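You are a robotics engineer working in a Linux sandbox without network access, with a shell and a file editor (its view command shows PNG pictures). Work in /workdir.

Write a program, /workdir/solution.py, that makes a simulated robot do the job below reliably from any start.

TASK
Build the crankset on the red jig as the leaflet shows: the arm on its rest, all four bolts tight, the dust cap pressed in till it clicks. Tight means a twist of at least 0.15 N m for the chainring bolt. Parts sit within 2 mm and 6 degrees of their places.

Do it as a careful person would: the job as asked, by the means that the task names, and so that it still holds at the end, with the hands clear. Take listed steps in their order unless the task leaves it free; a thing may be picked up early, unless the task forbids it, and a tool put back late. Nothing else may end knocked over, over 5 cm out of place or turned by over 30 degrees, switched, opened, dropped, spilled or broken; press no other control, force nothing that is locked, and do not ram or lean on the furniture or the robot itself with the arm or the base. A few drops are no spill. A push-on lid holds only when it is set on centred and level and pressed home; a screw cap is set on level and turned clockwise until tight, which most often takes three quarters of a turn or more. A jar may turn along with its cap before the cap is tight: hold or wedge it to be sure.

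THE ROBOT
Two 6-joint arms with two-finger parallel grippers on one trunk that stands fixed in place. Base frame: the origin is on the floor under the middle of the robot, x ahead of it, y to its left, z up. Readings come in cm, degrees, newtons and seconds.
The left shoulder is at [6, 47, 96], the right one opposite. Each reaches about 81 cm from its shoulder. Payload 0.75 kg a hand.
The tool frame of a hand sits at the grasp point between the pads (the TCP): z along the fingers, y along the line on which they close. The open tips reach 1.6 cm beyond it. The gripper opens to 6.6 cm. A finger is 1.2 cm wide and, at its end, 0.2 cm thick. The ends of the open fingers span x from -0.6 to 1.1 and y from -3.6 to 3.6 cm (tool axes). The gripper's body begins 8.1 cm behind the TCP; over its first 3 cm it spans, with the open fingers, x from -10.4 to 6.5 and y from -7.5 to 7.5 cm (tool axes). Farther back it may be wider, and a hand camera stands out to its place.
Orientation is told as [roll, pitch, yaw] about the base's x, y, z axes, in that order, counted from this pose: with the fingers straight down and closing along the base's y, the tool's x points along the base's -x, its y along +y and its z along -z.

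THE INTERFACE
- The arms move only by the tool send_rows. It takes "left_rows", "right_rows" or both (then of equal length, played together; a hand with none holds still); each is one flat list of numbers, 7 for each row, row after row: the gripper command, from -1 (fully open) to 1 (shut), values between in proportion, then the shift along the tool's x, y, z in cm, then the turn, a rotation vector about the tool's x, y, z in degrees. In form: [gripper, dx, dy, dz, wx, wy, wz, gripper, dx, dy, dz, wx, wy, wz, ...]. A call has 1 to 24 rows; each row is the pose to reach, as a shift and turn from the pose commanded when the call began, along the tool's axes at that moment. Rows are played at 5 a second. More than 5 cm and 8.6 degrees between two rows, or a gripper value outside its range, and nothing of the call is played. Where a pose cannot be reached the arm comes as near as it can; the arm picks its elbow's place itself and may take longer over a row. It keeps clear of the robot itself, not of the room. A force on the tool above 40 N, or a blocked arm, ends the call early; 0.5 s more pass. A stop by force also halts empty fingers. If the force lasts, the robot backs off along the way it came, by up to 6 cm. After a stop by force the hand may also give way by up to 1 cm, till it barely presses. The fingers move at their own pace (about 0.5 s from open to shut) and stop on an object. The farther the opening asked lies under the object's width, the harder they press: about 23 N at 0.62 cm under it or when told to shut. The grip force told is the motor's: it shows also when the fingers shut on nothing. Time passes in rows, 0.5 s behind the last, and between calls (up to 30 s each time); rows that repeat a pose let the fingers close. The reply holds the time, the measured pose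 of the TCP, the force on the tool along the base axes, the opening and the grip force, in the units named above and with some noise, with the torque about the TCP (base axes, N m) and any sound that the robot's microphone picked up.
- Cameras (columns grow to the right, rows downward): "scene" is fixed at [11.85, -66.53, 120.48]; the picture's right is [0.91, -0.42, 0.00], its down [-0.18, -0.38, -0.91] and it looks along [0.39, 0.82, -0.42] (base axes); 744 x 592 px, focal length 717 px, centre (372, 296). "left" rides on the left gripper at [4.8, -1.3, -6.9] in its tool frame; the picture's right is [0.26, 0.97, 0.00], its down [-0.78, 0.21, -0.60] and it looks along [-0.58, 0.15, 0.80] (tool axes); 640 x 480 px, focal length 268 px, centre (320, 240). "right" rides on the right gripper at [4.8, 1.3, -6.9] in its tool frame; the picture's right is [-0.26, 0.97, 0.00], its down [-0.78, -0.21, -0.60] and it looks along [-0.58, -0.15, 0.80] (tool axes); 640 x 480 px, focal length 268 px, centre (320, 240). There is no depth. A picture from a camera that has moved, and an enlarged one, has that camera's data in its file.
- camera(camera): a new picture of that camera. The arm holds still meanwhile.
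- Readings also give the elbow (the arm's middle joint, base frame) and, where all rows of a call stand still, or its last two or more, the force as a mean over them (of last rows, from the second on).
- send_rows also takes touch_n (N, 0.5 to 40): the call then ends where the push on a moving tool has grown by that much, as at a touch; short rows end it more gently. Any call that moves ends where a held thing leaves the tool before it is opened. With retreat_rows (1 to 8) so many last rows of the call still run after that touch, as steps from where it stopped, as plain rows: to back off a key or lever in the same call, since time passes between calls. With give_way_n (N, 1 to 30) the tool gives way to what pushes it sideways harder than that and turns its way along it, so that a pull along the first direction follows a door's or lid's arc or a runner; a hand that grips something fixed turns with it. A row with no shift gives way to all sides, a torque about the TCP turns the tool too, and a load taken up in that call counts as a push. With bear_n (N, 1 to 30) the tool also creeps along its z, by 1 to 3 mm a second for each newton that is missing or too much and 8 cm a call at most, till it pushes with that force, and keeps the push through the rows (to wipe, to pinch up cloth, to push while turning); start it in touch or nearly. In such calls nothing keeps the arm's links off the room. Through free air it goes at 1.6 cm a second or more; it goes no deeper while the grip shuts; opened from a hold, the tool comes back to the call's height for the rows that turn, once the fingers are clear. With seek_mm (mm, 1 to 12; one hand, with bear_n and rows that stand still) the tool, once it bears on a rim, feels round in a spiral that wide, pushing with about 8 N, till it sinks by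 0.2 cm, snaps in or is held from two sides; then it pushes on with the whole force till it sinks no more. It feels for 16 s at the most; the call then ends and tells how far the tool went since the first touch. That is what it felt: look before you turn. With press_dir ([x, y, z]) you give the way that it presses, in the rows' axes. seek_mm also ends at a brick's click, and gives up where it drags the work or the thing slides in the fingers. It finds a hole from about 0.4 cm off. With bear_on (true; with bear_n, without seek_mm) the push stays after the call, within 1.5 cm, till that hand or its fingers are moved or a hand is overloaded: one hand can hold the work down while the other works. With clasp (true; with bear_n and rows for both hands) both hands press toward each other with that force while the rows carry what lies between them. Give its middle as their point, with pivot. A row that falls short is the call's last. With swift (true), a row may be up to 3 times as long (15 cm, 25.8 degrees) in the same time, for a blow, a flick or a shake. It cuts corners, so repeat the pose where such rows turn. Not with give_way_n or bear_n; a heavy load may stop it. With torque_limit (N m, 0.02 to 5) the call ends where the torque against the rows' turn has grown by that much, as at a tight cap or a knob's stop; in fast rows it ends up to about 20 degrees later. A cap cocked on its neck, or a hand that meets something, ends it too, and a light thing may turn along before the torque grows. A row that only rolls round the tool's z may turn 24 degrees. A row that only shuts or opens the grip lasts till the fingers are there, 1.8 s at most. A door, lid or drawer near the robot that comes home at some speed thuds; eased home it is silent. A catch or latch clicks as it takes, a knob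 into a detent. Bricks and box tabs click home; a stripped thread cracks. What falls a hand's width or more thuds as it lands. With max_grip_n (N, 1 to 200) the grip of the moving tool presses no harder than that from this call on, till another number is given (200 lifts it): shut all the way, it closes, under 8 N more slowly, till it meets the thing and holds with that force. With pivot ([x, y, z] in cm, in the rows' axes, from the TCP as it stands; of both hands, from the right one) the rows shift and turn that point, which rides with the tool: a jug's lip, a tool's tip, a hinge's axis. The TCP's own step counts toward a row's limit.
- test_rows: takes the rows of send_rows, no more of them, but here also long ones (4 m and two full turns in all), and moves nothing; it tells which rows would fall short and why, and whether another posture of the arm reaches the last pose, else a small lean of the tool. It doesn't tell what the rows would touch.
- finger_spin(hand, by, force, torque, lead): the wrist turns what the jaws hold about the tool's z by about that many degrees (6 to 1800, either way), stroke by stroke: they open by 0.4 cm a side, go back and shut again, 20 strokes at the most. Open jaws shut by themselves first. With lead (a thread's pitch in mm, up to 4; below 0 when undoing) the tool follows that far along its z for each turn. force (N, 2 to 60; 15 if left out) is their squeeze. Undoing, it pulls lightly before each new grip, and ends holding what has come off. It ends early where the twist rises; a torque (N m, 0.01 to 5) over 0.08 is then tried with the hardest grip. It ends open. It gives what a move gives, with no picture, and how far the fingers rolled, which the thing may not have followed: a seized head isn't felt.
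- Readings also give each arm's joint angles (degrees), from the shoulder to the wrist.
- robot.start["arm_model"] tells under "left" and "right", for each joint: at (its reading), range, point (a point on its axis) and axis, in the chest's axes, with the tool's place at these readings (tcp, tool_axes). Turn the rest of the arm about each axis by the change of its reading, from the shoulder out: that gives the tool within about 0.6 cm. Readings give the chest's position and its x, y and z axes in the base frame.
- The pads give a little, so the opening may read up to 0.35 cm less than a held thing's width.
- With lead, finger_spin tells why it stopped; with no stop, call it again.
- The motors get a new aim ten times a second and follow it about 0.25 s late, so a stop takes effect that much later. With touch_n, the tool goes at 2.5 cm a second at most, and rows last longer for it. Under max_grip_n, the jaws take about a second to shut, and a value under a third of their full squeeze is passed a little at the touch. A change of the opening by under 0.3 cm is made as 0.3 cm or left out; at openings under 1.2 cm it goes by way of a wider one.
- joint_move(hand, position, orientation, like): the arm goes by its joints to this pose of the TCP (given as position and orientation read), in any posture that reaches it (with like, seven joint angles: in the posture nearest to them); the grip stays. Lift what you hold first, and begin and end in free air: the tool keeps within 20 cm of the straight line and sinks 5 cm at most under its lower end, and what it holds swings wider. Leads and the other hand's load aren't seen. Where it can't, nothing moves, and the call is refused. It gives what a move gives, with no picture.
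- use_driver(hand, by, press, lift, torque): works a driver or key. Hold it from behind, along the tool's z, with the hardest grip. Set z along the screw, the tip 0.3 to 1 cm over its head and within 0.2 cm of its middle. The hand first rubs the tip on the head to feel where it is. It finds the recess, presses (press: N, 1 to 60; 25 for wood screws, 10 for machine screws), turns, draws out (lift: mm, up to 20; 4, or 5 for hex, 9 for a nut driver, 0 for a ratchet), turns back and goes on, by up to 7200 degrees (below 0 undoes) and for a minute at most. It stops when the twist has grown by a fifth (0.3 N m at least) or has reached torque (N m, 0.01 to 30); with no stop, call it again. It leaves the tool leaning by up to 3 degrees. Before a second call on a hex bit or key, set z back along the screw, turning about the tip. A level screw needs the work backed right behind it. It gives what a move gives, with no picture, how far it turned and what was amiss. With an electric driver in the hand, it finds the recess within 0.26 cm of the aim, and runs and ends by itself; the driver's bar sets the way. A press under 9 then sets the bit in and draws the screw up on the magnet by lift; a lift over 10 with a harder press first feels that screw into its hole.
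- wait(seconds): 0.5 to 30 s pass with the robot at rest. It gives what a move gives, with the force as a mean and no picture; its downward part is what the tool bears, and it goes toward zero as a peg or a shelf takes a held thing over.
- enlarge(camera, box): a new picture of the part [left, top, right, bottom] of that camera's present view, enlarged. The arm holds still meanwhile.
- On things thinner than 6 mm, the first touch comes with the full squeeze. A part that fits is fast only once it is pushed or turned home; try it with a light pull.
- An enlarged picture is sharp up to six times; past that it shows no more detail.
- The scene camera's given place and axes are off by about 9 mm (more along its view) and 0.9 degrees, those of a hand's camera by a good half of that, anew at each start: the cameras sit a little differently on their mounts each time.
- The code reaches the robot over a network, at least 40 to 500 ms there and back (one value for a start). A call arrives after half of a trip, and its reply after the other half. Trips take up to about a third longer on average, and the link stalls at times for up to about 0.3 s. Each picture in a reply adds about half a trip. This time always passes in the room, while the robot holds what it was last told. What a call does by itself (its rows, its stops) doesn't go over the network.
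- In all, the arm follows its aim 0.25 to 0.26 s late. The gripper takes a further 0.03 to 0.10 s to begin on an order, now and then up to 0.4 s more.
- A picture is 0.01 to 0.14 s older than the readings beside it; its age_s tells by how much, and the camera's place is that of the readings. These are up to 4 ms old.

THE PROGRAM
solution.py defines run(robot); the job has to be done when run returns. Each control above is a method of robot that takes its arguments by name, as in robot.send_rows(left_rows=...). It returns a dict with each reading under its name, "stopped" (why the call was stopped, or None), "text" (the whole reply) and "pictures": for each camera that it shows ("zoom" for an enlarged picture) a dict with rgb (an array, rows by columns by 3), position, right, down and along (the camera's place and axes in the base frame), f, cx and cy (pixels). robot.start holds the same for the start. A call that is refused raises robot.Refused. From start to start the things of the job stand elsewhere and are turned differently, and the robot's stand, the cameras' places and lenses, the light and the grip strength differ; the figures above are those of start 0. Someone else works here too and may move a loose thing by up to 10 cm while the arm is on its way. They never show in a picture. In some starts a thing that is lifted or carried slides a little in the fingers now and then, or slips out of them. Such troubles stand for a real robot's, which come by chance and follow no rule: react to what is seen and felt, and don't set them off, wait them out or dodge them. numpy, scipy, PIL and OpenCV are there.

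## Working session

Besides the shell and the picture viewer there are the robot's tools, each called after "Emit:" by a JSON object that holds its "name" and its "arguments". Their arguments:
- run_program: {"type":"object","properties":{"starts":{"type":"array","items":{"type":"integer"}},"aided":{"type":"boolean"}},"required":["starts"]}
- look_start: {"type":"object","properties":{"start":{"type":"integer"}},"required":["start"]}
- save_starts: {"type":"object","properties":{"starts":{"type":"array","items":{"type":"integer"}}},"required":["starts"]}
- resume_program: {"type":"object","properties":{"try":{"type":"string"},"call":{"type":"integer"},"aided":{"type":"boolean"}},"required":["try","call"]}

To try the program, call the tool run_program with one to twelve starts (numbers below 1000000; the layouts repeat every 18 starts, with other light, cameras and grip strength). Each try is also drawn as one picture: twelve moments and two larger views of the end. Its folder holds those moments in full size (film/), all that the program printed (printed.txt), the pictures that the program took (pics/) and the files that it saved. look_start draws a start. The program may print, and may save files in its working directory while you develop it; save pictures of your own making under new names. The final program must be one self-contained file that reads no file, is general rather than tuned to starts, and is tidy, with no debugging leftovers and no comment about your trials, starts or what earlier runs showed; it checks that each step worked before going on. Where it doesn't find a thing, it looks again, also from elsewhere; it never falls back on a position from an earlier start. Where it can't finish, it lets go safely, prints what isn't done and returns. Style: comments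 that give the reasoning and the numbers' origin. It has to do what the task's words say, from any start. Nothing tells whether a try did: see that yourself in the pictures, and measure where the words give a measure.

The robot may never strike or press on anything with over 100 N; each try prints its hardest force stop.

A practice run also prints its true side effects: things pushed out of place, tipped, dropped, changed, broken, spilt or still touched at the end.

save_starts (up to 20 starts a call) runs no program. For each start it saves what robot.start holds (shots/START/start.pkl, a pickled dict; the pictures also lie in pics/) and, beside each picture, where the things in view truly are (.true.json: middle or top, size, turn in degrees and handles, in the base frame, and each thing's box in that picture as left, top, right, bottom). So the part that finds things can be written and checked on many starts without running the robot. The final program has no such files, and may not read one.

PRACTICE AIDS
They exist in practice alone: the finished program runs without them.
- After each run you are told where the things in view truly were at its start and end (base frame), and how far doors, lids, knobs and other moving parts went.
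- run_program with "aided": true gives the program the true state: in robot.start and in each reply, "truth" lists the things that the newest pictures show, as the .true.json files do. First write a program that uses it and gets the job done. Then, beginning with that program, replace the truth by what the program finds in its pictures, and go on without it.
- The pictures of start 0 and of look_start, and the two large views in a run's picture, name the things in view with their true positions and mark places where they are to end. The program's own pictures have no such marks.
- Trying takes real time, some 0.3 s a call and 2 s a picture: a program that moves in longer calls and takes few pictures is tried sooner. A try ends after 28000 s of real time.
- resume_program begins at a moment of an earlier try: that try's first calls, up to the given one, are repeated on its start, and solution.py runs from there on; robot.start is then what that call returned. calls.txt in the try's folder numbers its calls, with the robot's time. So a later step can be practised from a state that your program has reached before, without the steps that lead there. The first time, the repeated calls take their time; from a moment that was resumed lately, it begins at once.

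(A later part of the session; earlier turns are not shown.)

View /tmp/a.png

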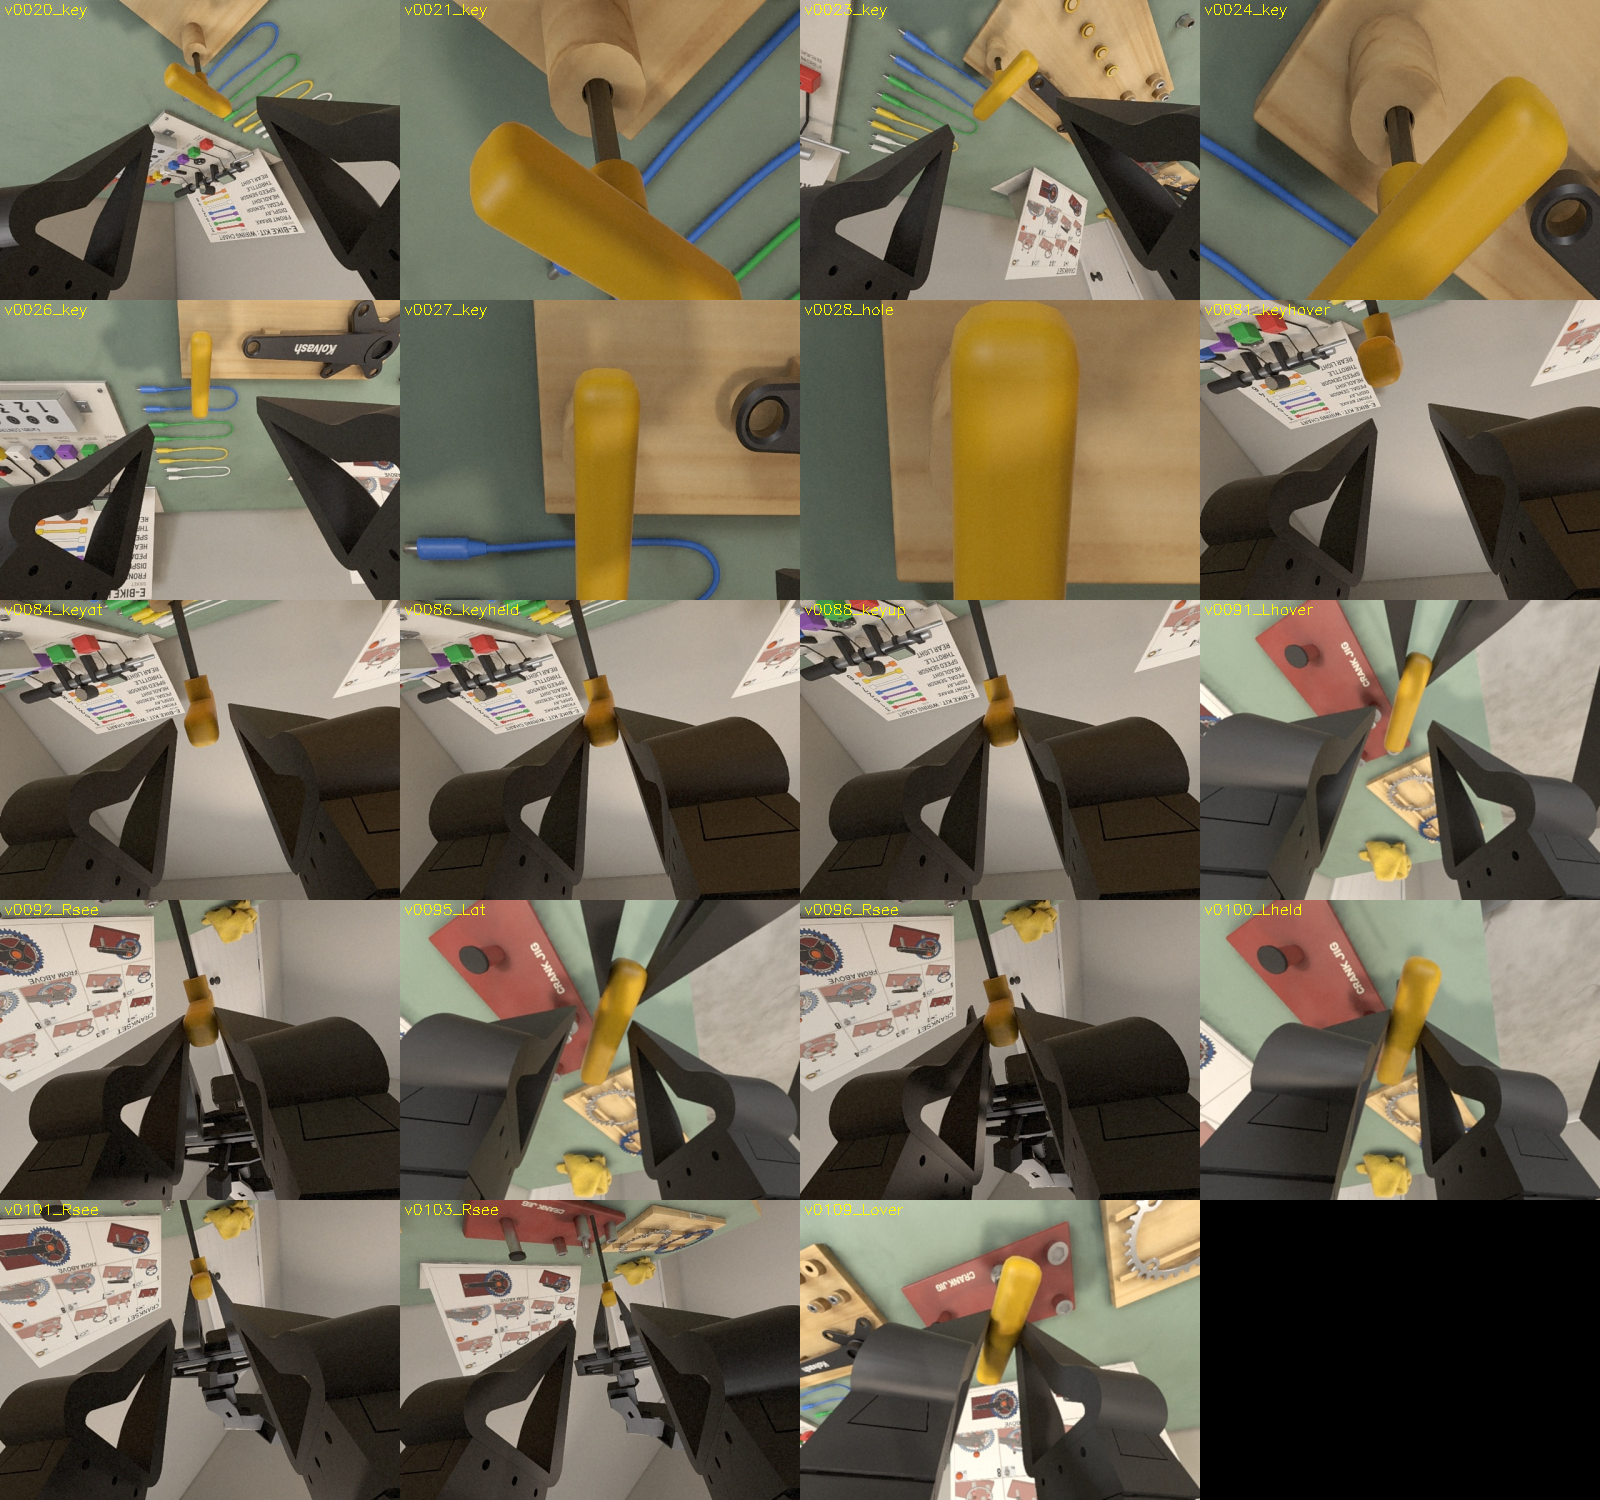

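```bash
cd /workdir; wc -l src/*.py dev/*.py; cat src/a_geom.py src/b_kin.py
```

```text
    92 src/a_geom.py
    87 src/b_kin.py
   289 src/c_vision.py
   260 src/d_shapes.py
   154 src/e_calib.py
    86 src/f_room.py
   306 src/g_arm.py
   198 src/h_survey.py
   225 src/i_handle.py
   270 src/j_job.py
    12 src/z_run.py
    52 dev/base.py
    15 dev/cal4.py
    16 dev/e1.py
    63 dev/e10.py
    24 dev/e11.py
    34 dev/e12.py
    33 dev/e13.py
    52 dev/e14.py
    17 dev/e15.py
    54 dev/e16.py
    34 dev/e2.py
    26 dev/e3.py
    34 dev/e4.py
    15 dev/e5.py
    22 dev/e6.py
    37 dev/e7.py
    34 dev/e8.py
    34 dev/e9.py
    65 dev/fitfing.py
    57 dev/fitjig.py
    19 dev/kin.py
    35 dev/kin2.py
    31 dev/log.py
    27 dev/main.py
     9 dev/map.py
   109 dev/off.py
    50 dev/plan18.py
    11 dev/sheet.py
     8 dev/sub.py
    88 dev/vis.py
  3084 total
import cv2
import numpy as np
from scipy.optimize import least_squares
from scipy.spatial.transform import Rotation

cv2.setNumThreads(1)

# ---------------------------------------------------------------------------------------------
# Geometry.  Lengths are in cm, angles in degrees, poses are 4 x 4 matrices.
# ---------------------------------------------------------------------------------------------

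inv = np.linalg.inv
norm = np.linalg.norm
UP = np.array([0.0, 0.0, 1.0])
FINGERS_DOWN = np.diag([-1.0, 1.0, -1.0, 1.0])  # the tool at roll = pitch = yaw = 0


def shift(x=0.0, y=0.0, z=0.0):
    m = np.eye(4)
    m[:3, 3] = x, y, z
    return m


def turn(axis, angle):
    """Rotation about the x (0), y (1) or z (2) axis."""
    c, s = np.cos(np.radians(angle)), np.sin(np.radians(angle))
    i, j = (axis + 1) % 3, (axis + 2) % 3
    m = np.eye(4)
    m[i, i], m[i, j], m[j, i], m[j, j] = c, -s, s, c
    return m


def flat(x, y, z, yaw=0.0):
    """Pose of a thing that lies level."""
    return shift(x, y, z) @ turn(2, yaw)


def from_steps(v):
    """Pose(s) from [shift, rotation vector]."""
    v = np.asarray(v, float)
    m = np.tile(np.eye(4), v.shape[:-1] + (1, 1))
    m[..., :3, :3] = Rotation.from_rotvec(v[..., 3:], degrees=True).as_matrix()
    m[..., :3, 3] = v[..., :3]
    return m


def to_steps(m):
    return np.r_[m[:3, 3], Rotation.from_matrix(m[:3, :3]).as_rotvec(degrees=True)]


def apply(m, points):
    return np.asarray(points, float) @ m[:3, :3].T + m[:3, 3]


def place_of(m):
    return m[:3, 3].copy()


def yaw_of(m):
    return np.degrees(np.arctan2(m[1, 0], m[0, 0]))


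def tilt_of(m):
    return np.degrees(np.arccos(np.clip(m[2, 2], -1, 1)))


def wrap(angle, period=360.0):
    return (angle + period / 2) % period - period / 2


def polar(radius, angle, z=0.0):
    a = np.radians(angle)
    return np.stack(np.broadcast_arrays(radius * np.cos(a), radius * np.sin(a), z), -1)


def ball(centre, radius):
    return np.asarray(centre) + radius * np.vstack([np.eye(3), -np.eye(3)])


def frame(x_axis, y_axis, z_axis, origin):
    """The nearest proper pose to three rounded axes."""
    u, _, v = np.linalg.svd(np.array([x_axis, y_axis, z_axis], float).T)
    m = shift(*origin)
    m[:3, :3] = u @ v
    return m


def tool_axes(heading, lean):
    """Fingers down, but leaning about their closing line so that they point toward `heading`."""
    return turn(2, heading) @ turn(1, -lean) @ FINGERS_DOWN


# ---------------------------------------------------------------------------------------------
# Kinematics.  Link lengths are those of robot.start["arm_model"].
# ---------------------------------------------------------------------------------------------

LINKS = ((2, (0, 0, 0)), (1, (6, 0, 30)), (1, (20, 0, 0)),
         (0, (10, 0, 0)), (1, (10.5, 0, 0)), (0, (9.47, 0, 0)))
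UPPER_ARM, FOREARM, HAND = np.hypot(6, 30), 30.0, 19.97
KINK = np.arctan2(6, 30)
FLANGE_TO_TOOL = turn(1, 90)


def forward(shoulder, q):
    """Tool pose for waist, shoulder, elbow, forearm roll, wrist pitch and wrist roll."""
    m = shift(*shoulder)
    for (axis, link), angle in zip(LINKS, q - np.array([0, 0, 90, 0, 0, 0])):
        m = m @ turn(axis, angle) @ shift(*link)
    return m @ FLANGE_TO_TOOL


def wrist_of(tool):
    return tool[..., :3, 3] - HAND * tool[..., :3, 2]


def backward(shoulder, tool):
    """The joint angles for a tool pose (or for each of many), elbow up."""
    x, y, z = np.moveaxis(wrist_of(tool) - shoulder, -1, 0)
    waist = np.arctan2(y, x)
    bend = np.arccos(np.clip((x * x + y * y + z * z - UPPER_ARM ** 2 - FOREARM ** 2)
                             / (2 * UPPER_ARM * FOREARM), -1, 1))
    lift = (np.arctan2(np.hypot(x, y), z)
            - np.arctan2(FOREARM * np.sin(bend), UPPER_ARM + FOREARM * np.cos(bend)))
    forearm = Rotation.from_euler("ZY", np.c_[waist.ravel(), np.ravel(lift + bend) - np.pi / 2])
    r = (forearm.inv().as_matrix().reshape(tool.shape[:-2] + (3, 3))
         @ (tool @ FLANGE_TO_TOOL.T)[..., :3, :3])
    s = np.where(r[..., 2, 0] > 0, -1, 1)  # the wrist bends down or up, as rolls the forearm less
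    return np.degrees(np.stack([waist, lift - KINK, bend + KINK,
                                np.arctan2(s * r[..., 1, 0], -s * r[..., 2, 0]),
                                s * np.arccos(np.clip(r[..., 0, 0], -1, 1)),
                                np.arctan2(s * r[..., 0, 1], s * r[..., 0, 2])], -1))


class Model:
    """One arm's geometry: what its joint readings mean, and where its camera sits."""

    def __init__(self, side):
        self.side = side
        self.shoulder = np.array([6.0, 47.0 if side == "left" else -47.0, 96.0])
        self.mount = nominal_mount(side)
        self.gains = np.ones(3, np.float32)
        self.width = 6.6
        self.set_offsets(np.zeros(6))

    def set_offsets(self, offsets):
        """The joints' zeros turn the hand by degrees, yet its tips are read right within mm."""
        q = np.array([0, 10, 80, 0, 90, 0.0])
        self.offsets = offsets
        self.base = self.shoulder + (forward(self.shoulder, q)
                                     - forward(self.shoulder, q + offsets))[:3, 3]

    def set_level(self, rise):
        """Make both arms agree on the table's height."""
        self.base = self.base + rise * UP

    def true_pose(self, q):
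        return forward(self.base, q + self.offsets)

    def joints_for(self, tool):
        return backward(self.base, tool) - self.offsets


def nominal_mount(side):
    """Hand camera in the tool frame, as the pictures' data give it."""
    s = 1 if side == "right" else -1
    return frame((-0.256 * s, 0.967, 0), (-0.776, -0.205 * s, -0.597),
                 (-0.577, -0.153 * s, 0.802), (4.785, 1.265 * s, -6.93))


def read_pose(reply, side):
    m = shift(*reply[side + "_position"])
    m[:3, :3] = Rotation.from_euler("xyz", reply[side + "_orientation"], degrees=True).as_matrix()
    return m @ FINGERS_DOWN


def camera_pose(picture):
    return frame(picture["right"], picture["down"], picture["along"], picture["position"])
```

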